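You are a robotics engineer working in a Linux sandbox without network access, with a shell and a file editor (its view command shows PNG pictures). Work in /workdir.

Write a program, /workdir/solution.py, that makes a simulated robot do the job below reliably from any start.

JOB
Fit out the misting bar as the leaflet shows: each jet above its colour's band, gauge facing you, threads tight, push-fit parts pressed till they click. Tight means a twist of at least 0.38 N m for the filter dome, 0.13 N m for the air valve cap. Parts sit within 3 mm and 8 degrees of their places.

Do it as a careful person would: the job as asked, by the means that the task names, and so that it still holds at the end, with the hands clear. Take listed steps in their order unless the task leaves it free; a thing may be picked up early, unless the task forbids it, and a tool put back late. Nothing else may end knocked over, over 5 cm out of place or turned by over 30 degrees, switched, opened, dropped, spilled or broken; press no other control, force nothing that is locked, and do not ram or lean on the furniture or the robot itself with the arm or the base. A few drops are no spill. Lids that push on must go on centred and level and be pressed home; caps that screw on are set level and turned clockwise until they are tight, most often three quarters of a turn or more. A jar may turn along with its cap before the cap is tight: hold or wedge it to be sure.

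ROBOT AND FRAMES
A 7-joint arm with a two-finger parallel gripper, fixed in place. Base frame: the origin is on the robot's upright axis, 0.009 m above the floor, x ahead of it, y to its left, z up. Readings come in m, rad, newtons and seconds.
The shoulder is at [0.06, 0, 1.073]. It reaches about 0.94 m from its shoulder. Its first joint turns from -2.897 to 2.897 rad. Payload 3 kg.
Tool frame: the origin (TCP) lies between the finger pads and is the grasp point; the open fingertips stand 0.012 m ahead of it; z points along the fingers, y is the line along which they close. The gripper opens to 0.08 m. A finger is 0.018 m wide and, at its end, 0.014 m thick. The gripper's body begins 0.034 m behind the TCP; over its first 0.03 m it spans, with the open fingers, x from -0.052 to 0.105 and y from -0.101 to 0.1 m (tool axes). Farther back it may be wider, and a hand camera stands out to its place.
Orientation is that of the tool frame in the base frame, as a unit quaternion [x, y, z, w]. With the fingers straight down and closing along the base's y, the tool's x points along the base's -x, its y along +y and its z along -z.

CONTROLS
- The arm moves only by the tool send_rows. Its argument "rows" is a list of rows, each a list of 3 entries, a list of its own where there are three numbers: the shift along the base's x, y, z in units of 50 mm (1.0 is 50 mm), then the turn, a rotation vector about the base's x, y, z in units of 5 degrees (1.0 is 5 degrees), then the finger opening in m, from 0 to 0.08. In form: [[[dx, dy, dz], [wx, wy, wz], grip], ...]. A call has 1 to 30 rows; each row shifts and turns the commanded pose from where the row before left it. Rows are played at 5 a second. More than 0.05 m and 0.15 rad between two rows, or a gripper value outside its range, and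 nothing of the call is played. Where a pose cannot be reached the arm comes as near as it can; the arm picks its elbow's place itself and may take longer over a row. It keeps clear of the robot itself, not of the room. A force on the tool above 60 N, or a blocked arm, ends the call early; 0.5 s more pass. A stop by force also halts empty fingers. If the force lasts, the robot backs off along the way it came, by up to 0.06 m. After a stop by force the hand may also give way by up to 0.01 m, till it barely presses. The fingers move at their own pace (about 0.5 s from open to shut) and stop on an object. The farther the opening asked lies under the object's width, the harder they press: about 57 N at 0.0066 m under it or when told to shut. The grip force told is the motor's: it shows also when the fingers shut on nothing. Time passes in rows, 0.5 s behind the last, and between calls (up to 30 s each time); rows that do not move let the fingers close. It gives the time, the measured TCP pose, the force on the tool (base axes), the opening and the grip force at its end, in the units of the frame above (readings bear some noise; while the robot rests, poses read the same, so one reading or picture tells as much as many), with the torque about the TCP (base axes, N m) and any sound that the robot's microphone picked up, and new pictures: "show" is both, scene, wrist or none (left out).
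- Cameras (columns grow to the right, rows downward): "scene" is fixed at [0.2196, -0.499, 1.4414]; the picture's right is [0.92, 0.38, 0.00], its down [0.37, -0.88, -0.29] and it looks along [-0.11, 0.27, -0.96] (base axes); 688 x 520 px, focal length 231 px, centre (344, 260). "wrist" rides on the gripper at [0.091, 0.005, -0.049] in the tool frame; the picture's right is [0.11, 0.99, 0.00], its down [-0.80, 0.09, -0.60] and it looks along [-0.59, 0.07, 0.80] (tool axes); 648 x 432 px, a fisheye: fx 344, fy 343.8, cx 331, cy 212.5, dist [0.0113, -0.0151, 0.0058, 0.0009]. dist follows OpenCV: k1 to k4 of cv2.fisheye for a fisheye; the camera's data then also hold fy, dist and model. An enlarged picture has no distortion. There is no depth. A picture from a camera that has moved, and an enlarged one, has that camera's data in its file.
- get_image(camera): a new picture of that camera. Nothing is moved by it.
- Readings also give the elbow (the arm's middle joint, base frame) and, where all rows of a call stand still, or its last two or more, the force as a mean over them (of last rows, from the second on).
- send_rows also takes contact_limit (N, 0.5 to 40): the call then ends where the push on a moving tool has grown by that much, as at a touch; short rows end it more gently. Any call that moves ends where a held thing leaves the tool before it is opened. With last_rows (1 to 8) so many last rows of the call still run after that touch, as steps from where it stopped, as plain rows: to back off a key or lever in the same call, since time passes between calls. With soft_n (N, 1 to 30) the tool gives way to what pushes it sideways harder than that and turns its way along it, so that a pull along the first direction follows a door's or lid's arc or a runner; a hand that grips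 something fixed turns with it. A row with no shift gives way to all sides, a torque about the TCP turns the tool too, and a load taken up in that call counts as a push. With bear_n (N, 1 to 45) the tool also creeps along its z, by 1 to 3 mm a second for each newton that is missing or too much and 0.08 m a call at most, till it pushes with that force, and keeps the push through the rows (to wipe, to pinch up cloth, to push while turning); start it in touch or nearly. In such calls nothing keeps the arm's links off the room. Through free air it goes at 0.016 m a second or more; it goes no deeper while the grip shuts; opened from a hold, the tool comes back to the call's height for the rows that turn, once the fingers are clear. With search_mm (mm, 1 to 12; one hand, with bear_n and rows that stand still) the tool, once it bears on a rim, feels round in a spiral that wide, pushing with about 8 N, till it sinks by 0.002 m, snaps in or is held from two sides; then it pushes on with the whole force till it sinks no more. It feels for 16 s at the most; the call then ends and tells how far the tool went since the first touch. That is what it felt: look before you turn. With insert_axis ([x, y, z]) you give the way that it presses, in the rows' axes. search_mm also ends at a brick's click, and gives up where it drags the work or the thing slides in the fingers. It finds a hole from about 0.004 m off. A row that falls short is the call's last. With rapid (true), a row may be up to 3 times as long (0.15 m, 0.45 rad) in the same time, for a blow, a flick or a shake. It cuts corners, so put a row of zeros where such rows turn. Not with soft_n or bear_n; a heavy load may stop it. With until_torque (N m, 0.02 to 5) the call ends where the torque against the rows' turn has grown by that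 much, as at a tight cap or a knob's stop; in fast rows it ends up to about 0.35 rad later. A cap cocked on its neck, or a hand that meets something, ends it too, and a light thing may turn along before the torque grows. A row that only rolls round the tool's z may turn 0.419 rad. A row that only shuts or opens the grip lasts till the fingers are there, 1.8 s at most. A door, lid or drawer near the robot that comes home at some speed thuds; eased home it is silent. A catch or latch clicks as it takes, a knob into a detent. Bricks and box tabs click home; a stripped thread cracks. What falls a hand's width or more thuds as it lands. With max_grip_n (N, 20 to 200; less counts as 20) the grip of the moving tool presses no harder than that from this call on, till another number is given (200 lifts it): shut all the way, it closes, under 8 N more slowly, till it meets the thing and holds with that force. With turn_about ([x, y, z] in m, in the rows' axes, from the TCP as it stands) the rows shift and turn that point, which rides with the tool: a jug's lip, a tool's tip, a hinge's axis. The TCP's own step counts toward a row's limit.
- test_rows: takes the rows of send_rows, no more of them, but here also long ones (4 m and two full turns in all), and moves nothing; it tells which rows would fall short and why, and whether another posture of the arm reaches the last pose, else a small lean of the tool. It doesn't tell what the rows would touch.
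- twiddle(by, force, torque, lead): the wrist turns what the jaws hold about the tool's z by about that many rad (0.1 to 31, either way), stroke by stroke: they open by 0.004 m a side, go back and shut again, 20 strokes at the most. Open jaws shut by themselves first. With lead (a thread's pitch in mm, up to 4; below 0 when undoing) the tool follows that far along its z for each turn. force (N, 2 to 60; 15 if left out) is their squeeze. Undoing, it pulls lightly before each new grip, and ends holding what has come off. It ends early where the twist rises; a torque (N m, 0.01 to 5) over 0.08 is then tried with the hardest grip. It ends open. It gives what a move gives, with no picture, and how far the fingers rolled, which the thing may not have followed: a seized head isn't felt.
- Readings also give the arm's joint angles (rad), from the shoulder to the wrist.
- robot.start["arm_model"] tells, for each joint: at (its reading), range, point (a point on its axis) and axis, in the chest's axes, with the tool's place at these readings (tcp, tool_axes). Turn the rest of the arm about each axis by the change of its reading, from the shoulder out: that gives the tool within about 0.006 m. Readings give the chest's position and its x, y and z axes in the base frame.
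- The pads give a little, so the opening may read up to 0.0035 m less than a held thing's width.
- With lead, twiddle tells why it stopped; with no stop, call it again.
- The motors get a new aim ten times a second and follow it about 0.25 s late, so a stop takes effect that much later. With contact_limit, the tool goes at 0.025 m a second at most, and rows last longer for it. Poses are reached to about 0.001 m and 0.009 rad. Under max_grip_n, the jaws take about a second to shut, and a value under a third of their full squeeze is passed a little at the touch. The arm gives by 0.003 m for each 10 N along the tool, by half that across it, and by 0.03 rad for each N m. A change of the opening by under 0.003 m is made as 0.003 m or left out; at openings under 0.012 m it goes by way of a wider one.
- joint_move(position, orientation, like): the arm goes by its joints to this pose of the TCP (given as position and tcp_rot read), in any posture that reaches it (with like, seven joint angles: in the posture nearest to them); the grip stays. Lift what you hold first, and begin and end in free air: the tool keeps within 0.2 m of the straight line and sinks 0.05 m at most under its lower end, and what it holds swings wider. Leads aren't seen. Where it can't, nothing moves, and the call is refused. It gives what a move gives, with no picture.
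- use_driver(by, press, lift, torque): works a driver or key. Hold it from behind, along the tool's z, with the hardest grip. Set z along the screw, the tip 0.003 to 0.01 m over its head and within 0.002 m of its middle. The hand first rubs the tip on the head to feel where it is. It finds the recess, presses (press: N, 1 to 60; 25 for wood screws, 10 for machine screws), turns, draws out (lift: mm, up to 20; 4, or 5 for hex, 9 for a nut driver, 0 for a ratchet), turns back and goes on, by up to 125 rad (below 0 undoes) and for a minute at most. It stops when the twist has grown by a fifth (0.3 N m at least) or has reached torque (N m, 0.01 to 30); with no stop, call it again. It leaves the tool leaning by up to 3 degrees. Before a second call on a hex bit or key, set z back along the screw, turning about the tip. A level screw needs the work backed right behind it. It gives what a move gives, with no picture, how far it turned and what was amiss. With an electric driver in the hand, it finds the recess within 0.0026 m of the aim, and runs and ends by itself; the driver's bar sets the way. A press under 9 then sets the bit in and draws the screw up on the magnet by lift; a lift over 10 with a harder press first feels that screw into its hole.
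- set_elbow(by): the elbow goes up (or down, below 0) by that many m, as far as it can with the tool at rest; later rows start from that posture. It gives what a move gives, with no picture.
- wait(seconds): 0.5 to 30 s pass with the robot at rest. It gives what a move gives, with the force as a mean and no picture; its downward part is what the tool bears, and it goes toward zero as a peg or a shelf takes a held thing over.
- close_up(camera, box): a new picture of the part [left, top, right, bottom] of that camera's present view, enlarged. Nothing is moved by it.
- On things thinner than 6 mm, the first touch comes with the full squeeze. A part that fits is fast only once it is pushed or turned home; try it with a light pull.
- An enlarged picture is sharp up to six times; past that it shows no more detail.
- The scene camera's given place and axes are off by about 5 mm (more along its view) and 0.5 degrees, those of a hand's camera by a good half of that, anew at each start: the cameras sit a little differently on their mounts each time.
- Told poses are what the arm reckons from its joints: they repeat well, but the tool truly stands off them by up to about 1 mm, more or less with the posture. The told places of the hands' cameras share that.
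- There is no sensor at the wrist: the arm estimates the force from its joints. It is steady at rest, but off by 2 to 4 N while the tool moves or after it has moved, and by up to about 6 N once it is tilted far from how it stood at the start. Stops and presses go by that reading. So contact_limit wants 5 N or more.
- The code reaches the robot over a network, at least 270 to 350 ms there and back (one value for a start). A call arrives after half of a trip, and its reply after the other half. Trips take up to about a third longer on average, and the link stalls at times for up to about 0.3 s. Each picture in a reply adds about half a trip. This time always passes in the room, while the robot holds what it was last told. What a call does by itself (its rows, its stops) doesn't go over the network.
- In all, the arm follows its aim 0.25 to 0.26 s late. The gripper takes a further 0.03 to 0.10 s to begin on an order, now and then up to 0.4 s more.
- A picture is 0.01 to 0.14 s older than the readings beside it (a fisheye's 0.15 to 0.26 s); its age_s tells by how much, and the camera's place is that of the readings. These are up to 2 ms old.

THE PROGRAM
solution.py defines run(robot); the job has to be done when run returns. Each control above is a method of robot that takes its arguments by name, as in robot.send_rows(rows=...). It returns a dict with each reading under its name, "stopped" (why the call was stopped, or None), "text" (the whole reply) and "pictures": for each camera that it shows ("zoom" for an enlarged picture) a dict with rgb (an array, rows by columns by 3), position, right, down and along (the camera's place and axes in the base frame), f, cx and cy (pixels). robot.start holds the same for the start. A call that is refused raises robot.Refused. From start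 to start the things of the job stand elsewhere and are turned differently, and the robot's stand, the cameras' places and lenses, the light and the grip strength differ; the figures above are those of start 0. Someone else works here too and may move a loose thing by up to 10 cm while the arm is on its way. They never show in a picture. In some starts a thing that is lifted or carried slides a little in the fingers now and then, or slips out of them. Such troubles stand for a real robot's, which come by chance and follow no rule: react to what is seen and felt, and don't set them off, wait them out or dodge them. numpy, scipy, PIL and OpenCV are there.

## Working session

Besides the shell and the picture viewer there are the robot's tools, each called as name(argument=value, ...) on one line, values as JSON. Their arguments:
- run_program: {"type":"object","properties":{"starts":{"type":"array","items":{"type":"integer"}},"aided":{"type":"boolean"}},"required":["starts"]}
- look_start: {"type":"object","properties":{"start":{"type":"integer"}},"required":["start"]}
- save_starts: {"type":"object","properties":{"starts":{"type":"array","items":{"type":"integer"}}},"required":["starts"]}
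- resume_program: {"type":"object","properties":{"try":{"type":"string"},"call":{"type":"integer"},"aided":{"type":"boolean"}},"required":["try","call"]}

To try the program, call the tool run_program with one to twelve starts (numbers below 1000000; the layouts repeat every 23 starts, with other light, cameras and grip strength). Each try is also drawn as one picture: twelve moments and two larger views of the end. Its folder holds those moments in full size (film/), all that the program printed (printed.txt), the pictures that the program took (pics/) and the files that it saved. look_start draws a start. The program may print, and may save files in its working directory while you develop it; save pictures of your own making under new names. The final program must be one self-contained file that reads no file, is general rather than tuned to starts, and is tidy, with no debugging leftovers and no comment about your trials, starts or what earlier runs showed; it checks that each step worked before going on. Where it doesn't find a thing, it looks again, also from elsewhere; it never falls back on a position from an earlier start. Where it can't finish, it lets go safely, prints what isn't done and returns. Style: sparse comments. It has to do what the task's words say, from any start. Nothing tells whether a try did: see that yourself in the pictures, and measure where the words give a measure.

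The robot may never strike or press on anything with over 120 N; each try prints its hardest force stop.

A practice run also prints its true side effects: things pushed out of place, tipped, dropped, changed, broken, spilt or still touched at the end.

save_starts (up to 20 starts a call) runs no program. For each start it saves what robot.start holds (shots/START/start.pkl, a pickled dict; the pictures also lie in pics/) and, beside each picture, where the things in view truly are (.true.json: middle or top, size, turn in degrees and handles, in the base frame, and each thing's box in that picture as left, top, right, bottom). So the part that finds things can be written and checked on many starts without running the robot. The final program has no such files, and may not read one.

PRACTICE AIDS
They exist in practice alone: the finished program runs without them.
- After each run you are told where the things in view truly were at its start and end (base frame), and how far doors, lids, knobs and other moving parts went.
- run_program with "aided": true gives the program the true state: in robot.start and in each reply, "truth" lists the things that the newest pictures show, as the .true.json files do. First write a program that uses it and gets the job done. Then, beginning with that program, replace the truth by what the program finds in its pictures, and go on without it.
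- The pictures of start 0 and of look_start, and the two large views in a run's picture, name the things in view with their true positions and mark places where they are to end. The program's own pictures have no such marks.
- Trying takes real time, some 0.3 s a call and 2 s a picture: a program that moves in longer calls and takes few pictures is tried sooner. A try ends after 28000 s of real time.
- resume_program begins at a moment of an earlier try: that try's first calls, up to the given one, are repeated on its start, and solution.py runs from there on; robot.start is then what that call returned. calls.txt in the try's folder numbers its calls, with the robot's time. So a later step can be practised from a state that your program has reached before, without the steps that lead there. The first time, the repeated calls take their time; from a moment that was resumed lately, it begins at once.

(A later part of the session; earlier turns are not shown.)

run_program(starts=[322,323,324,325,326,327,328,329,330,331,332,333])

```text
start 322: the program ran to its end; ended at 1229 s after 521 calls; force stops 0; side effects: none; picture: runs/072_start322/film.png
truly, at the start (base frame, m): seal ring middle [0.713, -0.156, 0.759], turned -145.0 degrees; valve float middle [0.642, -0.097, 0.75], turned -32.0 degrees; mesh cartridge middle [0.363, -0.66, 0.762], turned 76.0 degrees; filter dome middle [0.547, -0.337, 0.757], turned 113.0 degrees; air valve cap middle [0.31, -0.766, 0.744], turned -134.0 degrees; small pressure gauge middle [0.602, -0.261, 0.765], turned -2.0 degrees; mist riser middle [0.485, -0.48, 0.778], turned 50.0 degrees; mist riser middle [0.43, -0.512, 0.778], turned -162.0 degrees; mist riser middle [0.376, -0.545, 0.778],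 turned 144.0 degrees; mist riser middle [0.321, -0.577, 0.778], turned 145.0 degrees; blue jet middle [0.205, -0.612, 0.74], turned -54.0 degrees; orange jet middle [0.39, -0.334, 0.74], turned 43.0 degrees; green jet middle [0.555, -0.686, 0.74], turned -119.0 degrees; red jet middle [0.596, -0.58, 0.739], turned -70.0 degrees; mist spreader middle [0.496, -0.231, 0.74], turned 120.0 degrees; mist spreader middle [0.553, -0.136, 0.74], turned 151.0 degrees
truly, at the end (base frame, m): seal ring middle [0.735, -0.322, 0.794], turned -145.0 degrees; filter dome middle [0.736, -0.322, 0.83], turned -52.0 degrees; air valve cap middle [0.46, -0.634, 0.816], turned -10.0 degrees; small pressure gauge middle [0.687, -0.377, 0.814], turned -132.0 degrees; mist riser middle [0.642, -0.429, 0.82], turned 54.0 degrees; mist riser middle [0.596, -0.48, 0.82], turned -144.0 degrees; mist riser middle [0.551, -0.532, 0.82], turned 148.0 degrees; mist riser middle [0.505, -0.583, 0.82], turned 163.0 degrees; blue jet middle [0.642, -0.429, 0.869], turned 139.0 degrees; orange jet middle [0.596, -0.48, 0.869], turned 136.0 degrees; green jet middle [0.551, -0.532, 0.869], turned -141.0 degrees; red jet middle [0.505, -0.583, 0.869], turned 90.0 degrees; mist spreader middle [0.596, -0.48, 0.886], turned 109.0 degrees; mist spreader middle [0.551, -0.532, 0.886], turned 110.0 degrees; mist spreader middle [0.642, -0.429, 0.886], turned -152.0 degrees; mist spreader middle [0.505, -0.583, 0.886], turned -14.0 degrees
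the red jet sits askew in the fingers
The misting bar is fitted out.

start 323: the program ran to its end; ended at 1181 s after 520 calls; force stops 0; side effects: none; picture: runs/072_start323/film.png
truly, at the start (base frame, m): valve float middle [0.676, -0.024, 0.754], turned -133.0 degrees; mesh cartridge middle [0.337, 0.347, 0.765], turned 17.0 degrees; filter dome middle [0.316, 0.749, 0.761], turned 34.0 degrees; air valve cap middle [0.186, 0.586, 0.748], turned -34.0 degrees; small pressure gauge middle [0.677, 0.148, 0.747], turned 104.0 degrees; mist riser middle [0.505, 0.283, 0.779], turned -109.0 degrees; mist riser middle [0.537, 0.235, 0.779], turned -86.0 degrees; mist riser middle [0.568, 0.187, 0.779], turned 159.0 degrees; mist riser middle [0.6, 0.139, 0.779], turned 16.0 degrees; blue jet middle [0.482, 0.407, 0.745], turned -155.0 degrees; orange jet middle [0.761, 0.229, 0.745], turned 85.0 degrees; green jet middle [0.501, 0.098, 0.745], turned 180.0 degrees; red jet middle [0.546, -0.02, 0.745], turned 63.0 degrees; mist spreader middle [0.414, 0.491, 0.745], turned -144.0 degrees; mist spreader middle [0.666, 0.398, 0.745], turned -84.0 degrees; mist spreader middle [0.464, 0.117, 0.745], turned -6.0 degrees
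truly, at the end (base frame, m): seal ring middle [0.482, 0.556, 0.794], turned -70.0 degrees; filter dome middle [0.482, 0.556, 0.827], turned 132.0 degrees; air valve cap middle [0.69, 0.24, 0.814], turned 164.0 degrees; small pressure gauge middle [0.519, 0.5, 0.812], turned -57.0 degrees; mist riser middle [0.553, 0.448, 0.818], turned -106.0 degrees; mist riser middle [0.587, 0.396, 0.818], turned -83.0 degrees; mist riser middle [0.621, 0.344, 0.818], turned 178.0 degrees; mist riser middle [0.656, 0.292, 0.818], turned 19.0 degrees; blue jet middle [0.553, 0.448, 0.862], turned -98.0 degrees; orange jet middle [0.587, 0.396, 0.862], turned -123.0 degrees; green jet middle [0.621, 0.344, 0.862], turned 180.0 degrees; red jet middle [0.656, 0.292, 0.862], turned -147.0 degrees; mist spreader middle [0.553, 0.448, 0.878], turned -157.0 degrees; mist spreader middle [0.656, 0.292, 0.878], turned 99.0 degrees; mist spreader middle [0.587, 0.396, 0.878], turned 12.0 degrees; mist spreader middle [0.621, 0.344, 0.878], turned -64.0 degrees
The misting bar is fitted out.

start 324: the program ran to its end; ended at 1314 s after 561 calls; force stops 0; side effects: none; picture: runs/072_start324/film.png
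truly, at the start (base frame, m): seal ring middle [0.176, 0.351, 0.77], turned 7.0 degrees; valve float middle [0.409, 0.31, 0.761], turned -28.0 degrees; mesh cartridge middle [-0.037, 0.38, 0.773], turned 113.0 degrees; filter dome middle [0.096, 0.553, 0.769], turned 103.0 degrees; air valve cap middle [0.365, 0.339, 0.756], turned -6.0 degrees; small pressure gauge middle [0.148, 0.434, 0.754], turned -131.0 degrees; mist riser middle [0.516, 0.442, 0.788], turned -5.0 degrees; mist riser middle [0.575, 0.454, 0.788], turned 46.0 degrees; mist riser middle [0.633, 0.467, 0.788], turned 125.0 degrees; mist riser middle [0.692, 0.479, 0.788], turned -86.0 degrees; blue jet middle [0.788, 0.383, 0.752], turned -32.0 degrees; orange jet middle [0.571, 0.504, 0.752], turned -143.0 degrees; green jet middle [0.496, 0.316, 0.752], turned 124.0 degrees; red jet middle [0.45, 0.524, 0.752], turned 33.0 degrees; mist spreader middle [0.31, 0.506, 0.753], turned -92.0 degrees; mist spreader middle [0.308, 0.392, 0.753], turned 62.0 degrees
truly, at the end (base frame, m): seal ring middle [0.208, 0.568, 0.803], turned -8.0 degrees; filter dome middle [0.209, 0.567, 0.838], turned 49.0 degrees; air valve cap middle [0.602, 0.596, 0.824], turned 116.0 degrees; small pressure gauge middle [0.278, 0.572, 0.822], turned 4.0 degrees; mist riser middle [0.343, 0.577, 0.828], turned 13.0 degrees; mist riser middle [0.408, 0.582, 0.828], turned 65.0 degrees; mist riser middle [0.473, 0.586, 0.828], turned 144.0 degrees; mist riser middle [0.537, 0.591, 0.828], turned -66.0 degrees; blue jet middle [0.343, 0.577, 0.874], turned -166.0 degrees; orange jet middle [0.408, 0.582, 0.874], turned -91.0 degrees; green jet middle [0.473, 0.586, 0.874], turned -77.0 degrees; red jet middle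 [0.537, 0.591, 0.874], turned -122.0 degrees; mist spreader middle [0.473, 0.586, 0.891], turned -134.0 degrees; mist spreader middle [0.408, 0.582, 0.891], turned 81.0 degrees; mist spreader middle [0.343, 0.577, 0.891], turned 171.0 degrees; mist spreader middle [0.537, 0.591, 0.891], turned -164.0 degrees
the ring has slipped out of the fingers
the green jet is not where it was expected
The misting bar is fitted out.

start 325: the program ran to its end; ended at 1222 s after 534 calls; force stops 0; side effects: none; picture: runs/072_start325/film.png
truly, at the start (base frame, m): seal ring middle [0.166, 0.582, 0.774], turned -35.0 degrees; valve float middle [0.824, 0.191, 0.765], turned 90.0 degrees; mesh cartridge middle [0.426, 0.494, 0.777], turned 105.0 degrees; filter dome middle [0.064, 0.715, 0.772], turned -63.0 degrees; air valve cap middle [0.311, 0.552, 0.76], turned -58.0 degrees; small pressure gauge middle [0.309, 0.452, 0.758], turned -59.0 degrees; mist riser middle [0.49, 0.378, 0.791], turned -175.0 degrees; mist riser middle [0.544, 0.352, 0.791], turned -165.0 degrees; mist riser middle [0.597, 0.327, 0.791], turned -59.0 degrees; mist riser middle [0.651, 0.301, 0.791], turned -27.0 degrees; blue jet middle [0.771, 0.436, 0.756], turned 178.0 degrees; orange jet middle [0.635, 0.166, 0.756], turned -147.0 degrees; green jet middle [0.425, 0.272, 0.756], turned -25.0 degrees; red jet middle [0.775, 0.338, 0.756], turned 69.0 degrees; mist spreader middle [0.33, 0.363, 0.756], turned -57.0 degrees; mist spreader middle [0.457, 0.427, 0.756], turned -145.0 degrees
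truly, at the end (base frame, m): seal ring middle [0.339, 0.67, 0.807], turned -41.0 degrees; filter dome middle [0.338, 0.67, 0.841], turned -12.0 degrees; air valve cap middle [0.661, 0.448, 0.827], turned 86.0 degrees; small pressure gauge middle [0.395, 0.631, 0.826], turned -34.0 degrees; mist riser middle [0.449, 0.594, 0.831], turned -164.0 degrees; mist riser middle [0.502, 0.558, 0.831], turned -154.0 degrees; mist riser middle [0.555, 0.521, 0.831], turned -33.0 degrees; mist riser middle [0.608, 0.485, 0.831], turned -16.0 degrees; blue jet middle [0.449, 0.594, 0.877], turned 133.0 degrees; orange jet middle [0.502, 0.558, 0.877], turned -121.0 degrees; green jet middle [0.555, 0.521, 0.877], turned -140.0 degrees; red jet middle [0.608, 0.485, 0.877], turned -140.0 degrees; mist spreader middle [0.608, 0.485, 0.894], turned -77.0 degrees; mist spreader middle [0.555, 0.521, 0.894], turned -89.0 degrees; mist spreader middle [0.502, 0.558, 0.894], turned 92.0 degrees; mist spreader middle [0.449, 0.594, 0.894], turned -10.0 degrees
the fingers did not get the blue jet
the blue jet is not where it was expected
The misting bar is fitted out.

start 326: the program ran to its end; ended at 1170 s after 502 calls; force stops 0; side effects: none; picture: runs/072_start326/film.png
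truly, at the start (base frame, m): seal ring middle [0.353, 0.424, 0.767], turned 98.0 degrees; valve float middle [0.916, 0.115, 0.758], turned 69.0 degrees; mesh cartridge middle [0.523, 0.174, 0.77], turned -152.0 degrees; filter dome middle [0.5, 0.26, 0.765], turned -122.0 degrees; air valve cap middle [0.721, -0.138, 0.753], turned -141.0 degrees; small pressure gauge middle [0.377, 0.638, 0.752], turned 70.0 degrees; mist riser middle [0.562, 0.12, 0.783], turned -58.0 degrees; mist riser middle [0.595, 0.075, 0.783], turned -51.0 degrees; mist riser middle [0.628, 0.029, 0.783], turned 117.0 degrees; mist riser middle [0.661, -0.016, 0.783], turned 173.0 degrees; blue jet middle [0.373, 0.273, 0.749], turned 155.0 degrees; orange jet middle [0.837, 0.043, 0.749], turned -124.0 degrees; green jet middle [0.926, -0.022, 0.749], turned 94.0 degrees; red jet middle [0.722, 0.328, 0.749], turned -97.0 degrees; mist spreader middle [0.742, 0.032, 0.75], turned 137.0 degrees; mist spreader middle [0.653, 0.118, 0.75], turned -59.0 degrees
truly, at the end (base frame, m): seal ring middle [0.572, 0.447, 0.798], turned 96.0 degrees; filter dome middle [0.572, 0.448, 0.83], turned 131.0 degrees; air valve cap middle [0.765, 0.132, 0.817], turned 141.0 degrees; small pressure gauge middle [0.606, 0.392, 0.816], turned -58.0 degrees; mist riser middle [0.638, 0.34, 0.821], turned -41.0 degrees; mist riser middle [0.67, 0.288, 0.821], turned -19.0 degrees; mist riser middle [0.701, 0.236, 0.821], turned 133.0 degrees; mist riser middle [0.733, 0.184, 0.821], turned -171.0 degrees; blue jet middle [0.638, 0.34, 0.864], turned -116.0 degrees; orange jet middle [0.67, 0.288, 0.864], turned -144.0 degrees; green jet middle [0.701, 0.236, 0.864], turned 108.0 degrees; red jet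 middle [0.733, 0.184, 0.864], turned -107.0 degrees; mist spreader middle [0.701, 0.236, 0.88], turned 124.0 degrees; mist spreader middle [0.67, 0.288, 0.88], turned -43.0 degrees; mist spreader middle [0.638, 0.34, 0.88], turned -117.0 degrees; mist spreader middle [0.733, 0.184, 0.88], turned -94.0 degrees
The misting bar is fitted out.

start 327: the program ran to its end; ended at 1147 s after 494 calls; force stops 0; side effects: none; picture: runs/072_start327/film.png
truly, at the start (base frame, m): seal ring middle [0.236, 0.414, 0.762], turned 1.0 degrees; valve float middle [0.705, -0.029, 0.753], turned -30.0 degrees; mesh cartridge middle [0.412, 0.301, 0.766], turned 119.0 degrees; filter dome middle [0.257, 0.231, 0.76], turned -86.0 degrees; air valve cap middle [0.797, -0.128, 0.747], turned 127.0 degrees; small pressure gauge middle [0.335, 0.332, 0.769], turned -96.0 degrees; mist riser middle [0.514, 0.133, 0.781], turned 48.0 degrees; mist riser middle [0.547, 0.077, 0.781], turned 23.0 degrees; mist riser middle [0.58, 0.021, 0.781], turned 65.0 degrees; mist riser middle [0.613, -0.035, 0.781], turned 82.0 degrees; blue jet middle [0.763, -0.058, 0.742], turned -169.0 degrees; orange jet middle [0.567, -0.144, 0.742], turned -73.0 degrees; green jet middle [0.504, 0.28, 0.751], turned 65.0 degrees; red jet middle [0.441, -0.011, 0.742], turned -19.0 degrees; mist spreader middle [0.459, 0.217, 0.743], turned 28.0 degrees; mist spreader middle [0.397, 0.028, 0.743], turned 101.0 degrees
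truly, at the end (base frame, m): seal ring middle [0.439, 0.434, 0.798], turned -23.0 degrees; filter dome middle [0.439, 0.434, 0.835], turned -41.0 degrees; air valve cap middle [0.683, 0.083, 0.82], turned 60.0 degrees; small pressure gauge middle [0.482, 0.371, 0.819], turned -55.0 degrees; mist riser middle [0.522, 0.314, 0.825], turned 68.0 degrees; mist riser middle [0.562, 0.256, 0.825], turned 43.0 degrees; mist riser middle [0.602, 0.198, 0.825], turned 85.0 degrees; mist riser middle [0.643, 0.141, 0.825], turned 101.0 degrees; blue jet middle [0.522, 0.314, 0.875], turned 151.0 degrees; orange jet middle [0.562, 0.256, 0.875], turned -96.0 degrees; green jet middle [0.602, 0.198, 0.875], turned -97.0 degrees; red jet middle [0.643, 0.141, 0.875], turned -179.0 degrees; mist spreader middle [0.522, 0.314, 0.893], turned 33.0 degrees; mist spreader middle [0.562, 0.256, 0.893], turned 121.0 degrees; mist spreader middle [0.602, 0.198, 0.893], turned 144.0 degrees; mist spreader middle [0.643, 0.141, 0.893], turned 75.0 degrees
The misting bar is fitted out.

start 328: the program ran to its end; ended at 1068 s after 472 calls; force stops 0; side effects: none; picture: runs/072_start328/film.png
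truly, at the start (base frame, m): seal ring middle [0.167, 0.58, 0.759], turned 95.0 degrees; valve float middle [0.084, 0.56, 0.751], turned -94.0 degrees; mesh cartridge middle [0.206, 0.659, 0.762], turned 42.0 degrees; filter dome middle [0.161, 0.708, 0.757], turned 23.0 degrees; air valve cap middle [0.705, 0.212, 0.746], turned 139.0 degrees; small pressure gauge middle [0.299, 0.461, 0.744], turned 175.0 degrees; mist riser middle [0.396, 0.363, 0.775], turned -131.0 degrees; mist riser middle [0.412, 0.31, 0.775], turned 2.0 degrees; mist riser middle [0.429, 0.256, 0.775], turned 145.0 degrees; mist riser middle [0.446, 0.203, 0.775], turned 136.0 degrees; blue jet middle [0.393, 0.53, 0.749], turned 68.0 degrees; orange jet middle [0.184, 0.436, 0.742], turned 93.0 degrees; green jet middle [0.647, 0.3, 0.742], turned -135.0 degrees; red jet middle [0.682, 0.327, 0.742], turned 127.0 degrees; mist spreader middle [0.446, 0.364, 0.743], turned 28.0 degrees; mist spreader middle [0.587, 0.166, 0.743], turned -162.0 degrees
truly, at the end (base frame, m): seal ring middle [0.33, 0.661, 0.79], turned 96.0 degrees; filter dome middle [0.33, 0.661, 0.822], turned 14.0 degrees; air valve cap middle [0.548, 0.364, 0.809], turned -176.0 degrees; small pressure gauge middle [0.369, 0.608, 0.808], turned -54.0 degrees; mist riser middle [0.405, 0.559, 0.813], turned -125.0 degrees; mist riser middle [0.441, 0.511, 0.813], turned 23.0 degrees; mist riser middle [0.477, 0.462, 0.813], turned 151.0 degrees; mist riser middle [0.512, 0.413, 0.813], turned 157.0 degrees; blue jet middle [0.405, 0.559, 0.856], turned -95.0 degrees; orange jet middle [0.441, 0.511, 0.856], turned -148.0 degrees; green jet middle [0.477, 0.462, 0.856], turned -148.0 degrees; red jet middle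 [0.512, 0.413, 0.856], turned -159.0 degrees; mist spreader middle [0.441, 0.511, 0.871], turned 66.0 degrees; mist spreader middle [0.477, 0.462, 0.871], turned -141.0 degrees; mist spreader middle [0.405, 0.559, 0.871], turned -102.0 degrees; mist spreader middle [0.512, 0.413, 0.871], turned 166.0 degrees
The misting bar is fitted out.

start 329: the program ran to its end; ended at 1159 s after 487 calls; force stops 0; side effects: none; picture: runs/072_start329/film.png
truly, at the start (base frame, m): seal ring middle [-0.003, 0.679, 0.76], turned -57.0 degrees; valve float middle [0.233, 0.578, 0.751], turned -162.0 degrees; mesh cartridge middle [0.057, 0.758, 0.763], turned 35.0 degrees; filter dome middle [0.206, 0.486, 0.758], turned 119.0 degrees; air valve cap middle [0.514, 0.323, 0.745], turned 36.0 degrees; small pressure gauge middle [0.24, 0.661, 0.748], turned -33.0 degrees; mist riser middle [0.365, 0.556, 0.777], turned 63.0 degrees; mist riser middle [0.414, 0.523, 0.777], turned -44.0 degrees; mist riser middle [0.464, 0.489, 0.777], turned -176.0 degrees; mist riser middle [0.514, 0.456, 0.777], turned 96.0 degrees; blue jet middle [0.4, 0.368, 0.741], turned 83.0 degrees; orange jet middle [0.439, 0.383, 0.741], turned 123.0 degrees; green jet middle [0.542, 0.51, 0.749], turned -102.0 degrees; red jet middle [0.444, 0.569, 0.749], turned 115.0 degrees; mist spreader middle [0.607, 0.426, 0.742], turned 85.0 degrees; mist spreader middle [0.292, 0.405, 0.742], turned -153.0 degrees
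truly, at the end (base frame, m): seal ring middle [0.182, 0.761, 0.793], turned -74.0 degrees; filter dome middle [0.182, 0.762, 0.827], turned 107.0 degrees; air valve cap middle [0.521, 0.56, 0.813], turned -82.0 degrees; small pressure gauge middle [0.242, 0.726, 0.812], turned -31.0 degrees; mist riser middle [0.298, 0.693, 0.817], turned 77.0 degrees; mist riser middle [0.354, 0.66, 0.817], turned -30.0 degrees; mist riser middle [0.409, 0.626, 0.817], turned -160.0 degrees; mist riser middle [0.465, 0.593, 0.817], turned 111.0 degrees; blue jet middle [0.298, 0.693, 0.863], turned -49.0 degrees; orange jet middle [0.354, 0.66, 0.863], turned -54.0 degrees; green jet middle [0.409, 0.626, 0.863], turned -136.0 degrees; red jet middle [0.465, 0.593, 0.863], turned -43.0 degrees; mist spreader middle [0.409, 0.626, 0.88], turned 99.0 degrees; mist spreader middle [0.354, 0.66, 0.88], turned -139.0 degrees; mist spreader middle [0.465, 0.593, 0.88], turned 70.0 degrees; mist spreader middle [0.298, 0.693, 0.88], turned -63.0 degrees
The misting bar is fitted out.

start 330: the program ran to its end; ended at 1273 s after 540 calls; force stops 0; side effects: none; picture: runs/072_start330/film.png
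truly, at the start (base frame, m): seal ring middle [0.159, 0.624, 0.775], turned -16.0 degrees; valve float middle [0.689, 0.355, 0.765], turned 167.0 degrees; mesh cartridge middle [0.042, 0.765, 0.778], turned -174.0 degrees; filter dome middle [0.303, 0.504, 0.773], turned 91.0 degrees; air valve cap middle [0.667, 0.159, 0.759], turned -104.0 degrees; small pressure gauge middle [0.171, 0.466, 0.758], turned 57.0 degrees; mist riser middle [0.427, 0.41, 0.793], turned -148.0 degrees; mist riser middle [0.485, 0.384, 0.793], turned -70.0 degrees; mist riser middle [0.544, 0.358, 0.793], turned -75.0 degrees; mist riser middle [0.603, 0.332, 0.793], turned -165.0 degrees; blue jet middle [0.712, 0.319, 0.755], turned 40.0 degrees; orange jet middle [0.454, 0.267, 0.755], turned 149.0 degrees; green jet middle [0.518, 0.456, 0.755], turned 9.0 degrees; red jet middle [0.734, 0.563, 0.755], turned 122.0 degrees; mist spreader middle [0.34, 0.593, 0.756], turned -5.0 degrees; mist spreader middle [0.152, 0.776, 0.756], turned 60.0 degrees
truly, at the end (base frame, m): seal ring middle [0.304, 0.713, 0.81], turned -30.0 degrees; filter dome middle [0.305, 0.713, 0.847], turned -107.0 degrees; air valve cap middle [0.639, 0.454, 0.832], turned 154.0 degrees; small pressure gauge middle [0.364, 0.667, 0.83], turned -37.0 degrees; mist riser middle [0.419, 0.625, 0.836], turned -141.0 degrees; mist riser middle [0.474, 0.582, 0.836], turned -48.0 degrees; mist riser middle [0.529, 0.54, 0.836], turned -68.0 degrees; mist riser middle [0.584, 0.497, 0.836], turned -158.0 degrees; blue jet middle [0.419, 0.625, 0.886], turned -114.0 degrees; orange jet middle [0.474, 0.582, 0.886], turned 174.0 degrees; green jet middle [0.529, 0.54, 0.886], turned 153.0 degrees; red jet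 middle [0.584, 0.497, 0.886], turned -83.0 degrees; mist spreader middle [0.584, 0.497, 0.904], turned -12.0 degrees; mist spreader middle [0.529, 0.54, 0.904], turned 22.0 degrees; mist spreader middle [0.419, 0.625, 0.904], turned 85.0 degrees; mist spreader middle [0.474, 0.582, 0.904], turned -126.0 degrees
the dome has slipped out of the fingers
there is no room to grip the dome
The misting bar is fitted out.

start 331: the program ran to its end; ended at 1181 s after 522 calls; force stops 0; side effects: none; picture: runs/072_start331/film.png
truly, at the start (base frame, m): seal ring middle [0.197, 0.564, 0.765], turned 119.0 degrees; valve float middle [0.751, 0.277, 0.756], turned 105.0 degrees; mesh cartridge middle [0.302, 0.615, 0.768], turned 166.0 degrees; filter dome middle [0.253, 0.795, 0.763], turned 77.0 degrees; air valve cap middle [0.443, 0.434, 0.75], turned -41.0 degrees; small pressure gauge middle [0.147, 0.764, 0.749], turned 1.0 degrees; mist riser middle [0.49, 0.391, 0.783], turned 136.0 degrees; mist riser middle [0.529, 0.344, 0.783], turned 84.0 degrees; mist riser middle [0.568, 0.297, 0.783], turned -20.0 degrees; mist riser middle [0.607, 0.25, 0.783], turned 122.0 degrees; blue jet middle [0.664, 0.247, 0.746], turned 13.0 degrees; orange jet middle [0.327, 0.439, 0.746], turned 51.0 degrees; green jet middle [0.71, 0.137, 0.746], turned -63.0 degrees; red jet middle [0.378, 0.269, 0.746], turned -167.0 degrees; mist spreader middle [0.397, 0.458, 0.747], turned 168.0 degrees; mist spreader middle [0.33, 0.536, 0.747], turned -178.0 degrees
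truly, at the end (base frame, m): seal ring middle [0.374, 0.681, 0.799], turned 83.0 degrees; filter dome middle [0.374, 0.681, 0.834], turned -164.0 degrees; air valve cap middle [0.648, 0.387, 0.819], turned -165.0 degrees; small pressure gauge middle [0.423, 0.629, 0.818], turned -47.0 degrees; mist riser middle [0.468, 0.581, 0.824], turned 148.0 degrees; mist riser middle [0.558, 0.484, 0.824], turned 82.0 degrees; mist riser middle [0.513, 0.532, 0.824], turned 9.0 degrees; mist riser middle [0.603, 0.435, 0.824], turned 135.0 degrees; blue jet middle [0.468, 0.581, 0.87], turned -158.0 degrees; orange jet middle [0.513, 0.532, 0.87], turned -169.0 degrees; green jet middle [0.558, 0.484, 0.87], turned -171.0 degrees; red jet middle [0.603, 0.435, 0.87], turned -154.0 degrees; mist spreader middle [0.468, 0.581, 0.888], turned 165.0 degrees; mist spreader middle [0.513, 0.532, 0.888], turned 180.0 degrees; mist spreader middle [0.558, 0.484, 0.888], turned 165.0 degrees; mist spreader middle [0.603, 0.435, 0.888], turned 177.0 degrees
The misting bar is fitted out.

start 332: the program ran to its end; ended at 1090 s after 462 calls; force stops 0; side effects: none; picture: runs/072_start332/film.png
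truly, at the start (base frame, m): seal ring middle [0.338, 0.693, 0.757], turned -79.0 degrees; valve float middle [0.556, 0.017, 0.748], turned -149.0 degrees; mesh cartridge middle [0.401, 0.367, 0.759], turned -10.0 degrees; filter dome middle [0.423, 0.761, 0.755], turned -36.0 degrees; air valve cap middle [0.712, 0.201, 0.743], turned 169.0 degrees; small pressure gauge middle [0.409, 0.549, 0.742], turned -38.0 degrees; mist riser middle [0.479, 0.32, 0.773], turned -65.0 degrees; mist riser middle [0.503, 0.27, 0.773], turned -65.0 degrees; mist riser middle [0.526, 0.22, 0.773], turned -65.0 degrees; mist riser middle [0.549, 0.169, 0.773], turned -65.0 degrees; blue jet middle [0.383, 0.168, 0.739], turned 102.0 degrees; orange jet middle [0.336, 0.522, 0.739], turned 51.0 degrees; green jet middle [0.594, 0.302, 0.747], turned 107.0 degrees; red jet middle [0.539, 0.402, 0.739], turned -154.0 degrees; mist spreader middle [0.354, 0.305, 0.74], turned 58.0 degrees; mist spreader middle [0.517, 0.512, 0.74], turned -52.0 degrees
truly, at the end (base frame, m): seal ring middle [0.557, 0.616, 0.787], turned -91.0 degrees; filter dome middle [0.557, 0.616, 0.819], turned -110.0 degrees; air valve cap middle [0.636, 0.26, 0.806], turned -162.0 degrees; small pressure gauge middle [0.571, 0.553, 0.805], turned -78.0 degrees; mist riser middle [0.584, 0.494, 0.81], turned -69.0 degrees; mist riser middle [0.597, 0.436, 0.81], turned -53.0 degrees; mist riser middle [0.61, 0.377, 0.81], turned -53.0 degrees; mist riser middle [0.623, 0.318, 0.81], turned -52.0 degrees; blue jet middle [0.584, 0.494, 0.852], turned -138.0 degrees; orange jet middle [0.597, 0.436, 0.852], turned -171.0 degrees; green jet middle [0.61, 0.377, 0.852], turned -134.0 degrees; red jet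 middle [0.623, 0.318, 0.852], turned 75.0 degrees; mist spreader middle [0.61, 0.377, 0.868], turned 55.0 degrees; mist spreader middle [0.623, 0.318, 0.868], turned -39.0 degrees; mist spreader middle [0.597, 0.436, 0.868], turned 135.0 degrees; mist spreader middle [0.584, 0.494, 0.868], turned -83.0 degrees
the cap is not where it was expected
The misting bar is fitted out.

start 333: the program ran to its end; ended at 1074 s after 456 calls; force stops 0; side effects: none; picture: runs/072_start333/film.png
truly, at the start (base frame, m): seal ring middle [0.356, 0.582, 0.766], turned 120.0 degrees; valve float middle [0.606, 0.304, 0.758], turned -140.0 degrees; mesh cartridge middle [0.521, 0.612, 0.769], turned 158.0 degrees; filter dome middle [0.483, 0.443, 0.764], turned 10.0 degrees; air valve cap middle [0.542, 0.327, 0.752], turned 166.0 degrees; small pressure gauge middle [0.436, 0.323, 0.751], turned 19.0 degrees; mist riser middle [0.621, 0.249, 0.783], turned -118.0 degrees; mist riser middle [0.646, 0.197, 0.783], turned -42.0 degrees; mist riser middle [0.671, 0.145, 0.783], turned -93.0 degrees; mist riser middle [0.696, 0.093, 0.783], turned 118.0 degrees; blue jet middle [0.841, 0.016, 0.748], turned -121.0 degrees; orange jet middle [0.789, 0.133, 0.748], turned -32.0 degrees; green jet middle [0.498, 0.217, 0.748], turned 42.0 degrees; red jet middle [0.532, 0.171, 0.748], turned -81.0 degrees; mist spreader middle [0.508, 0.298, 0.749], turned -13.0 degrees; mist spreader middle [0.692, 0.302, 0.757], turned 38.0 degrees
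truly, at the end (base frame, m): seal ring middle [0.57, 0.529, 0.798], turned 95.0 degrees; filter dome middle [0.571, 0.528, 0.831], turned -64.0 degrees; air valve cap middle [0.795, 0.222, 0.818], turned -77.0 degrees; small pressure gauge middle [0.611, 0.474, 0.816], turned -54.0 degrees; mist riser middle [0.648, 0.424, 0.822], turned -96.0 degrees; mist riser middle [0.685, 0.373, 0.822], turned -36.0 degrees; mist riser middle [0.721, 0.323, 0.822], turned -72.0 degrees; mist riser middle [0.758, 0.273, 0.822], turned 140.0 degrees; blue jet middle [0.648, 0.424, 0.866], turned -177.0 degrees; orange jet middle [0.685, 0.373, 0.866], turned 155.0 degrees; green jet middle [0.721, 0.323, 0.866], turned 168.0 degrees; red jet middle [0.758, 0.273, 0.866], turned -162.0 degrees; mist spreader middle [0.685, 0.373, 0.882], turned -28.0 degrees; mist spreader middle [0.648, 0.424, 0.882], turned 59.0 degrees; mist spreader middle [0.721, 0.323, 0.882], turned 178.0 degrees; mist spreader middle [0.758, 0.273, 0.882], turned -174.0 degrees
the gauge is not where it was expected
The misting bar is fitted out.
```

```bash
cd /workdir; cp solution.py /tmp/solution_072.py; cat dev/ends.py; ls runs/072_start322 | head; head -3 runs/072_start322/calls.txt | cut -c1-300; grep -i twiddle runs/072_start322/calls.txt | cut -c1-400; python dev/ends.py runs/072_start32[2-7]
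```

```text
import cv2,sys,numpy as np
ims=[cv2.imread(f'/workdir/runs/{r}/film.png')[600:,40:600] for r in sys.argv[1:]]
while len(ims)%2: ims.append(ims[0]*0)
cv2.imwrite('/tmp/a.png',np.vstack([np.hstack(ims[i:i+2]) for i in range(0,len(ims),2)]))
calls.txt
film
film.png
pics
printed.txt
solution.py
1 0.2 s get_image
2 2.0 s send_rows
3 2.4 s close_up
191 478.8 s twiddle
225 625.5 s twiddle[ WARN:0@0.008] global loadsave.cpp:275 findDecoder imread_('/workdir/runs/runs/072_start322/film.png'): can't open/read file: check file path/integrity
Traceback (most recent call last):
  File "/workdir/dev/ends.py", line 2, in <module>
    ims=[cv2.imread(f'/workdir/runs/{r}/film.png')[600:,40:600] for r in sys.argv[1:]]
         ~~~~~~~~~~~~~~~~~~~~~~~~~~~~~~~~~~~~~~~~~^^^^^^^^^^^^^
TypeError: 'NoneType' object is not subscriptable
```

```bash
cd /workdir && python dev/ends.py 072_start32{2..7} && cp /tmp/a.png /tmp/a1.png && python dev/ends.py 072_start3{28..33} && cp /tmp/a.png /tmp/a2.png; for r in runs/072_start3*; do echo $r $(grep -c twiddle $r/calls.txt); done
```

```text
runs/072_start322 2
runs/072_start323 3
runs/072_start324 2
runs/072_start325 3
runs/072_start326 3
runs/072_start327 2
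runs/072_start328 2
runs/072_start329 2
runs/072_start330 3
runs/072_start331 3
runs/072_start332 2
runs/072_start333 2
```

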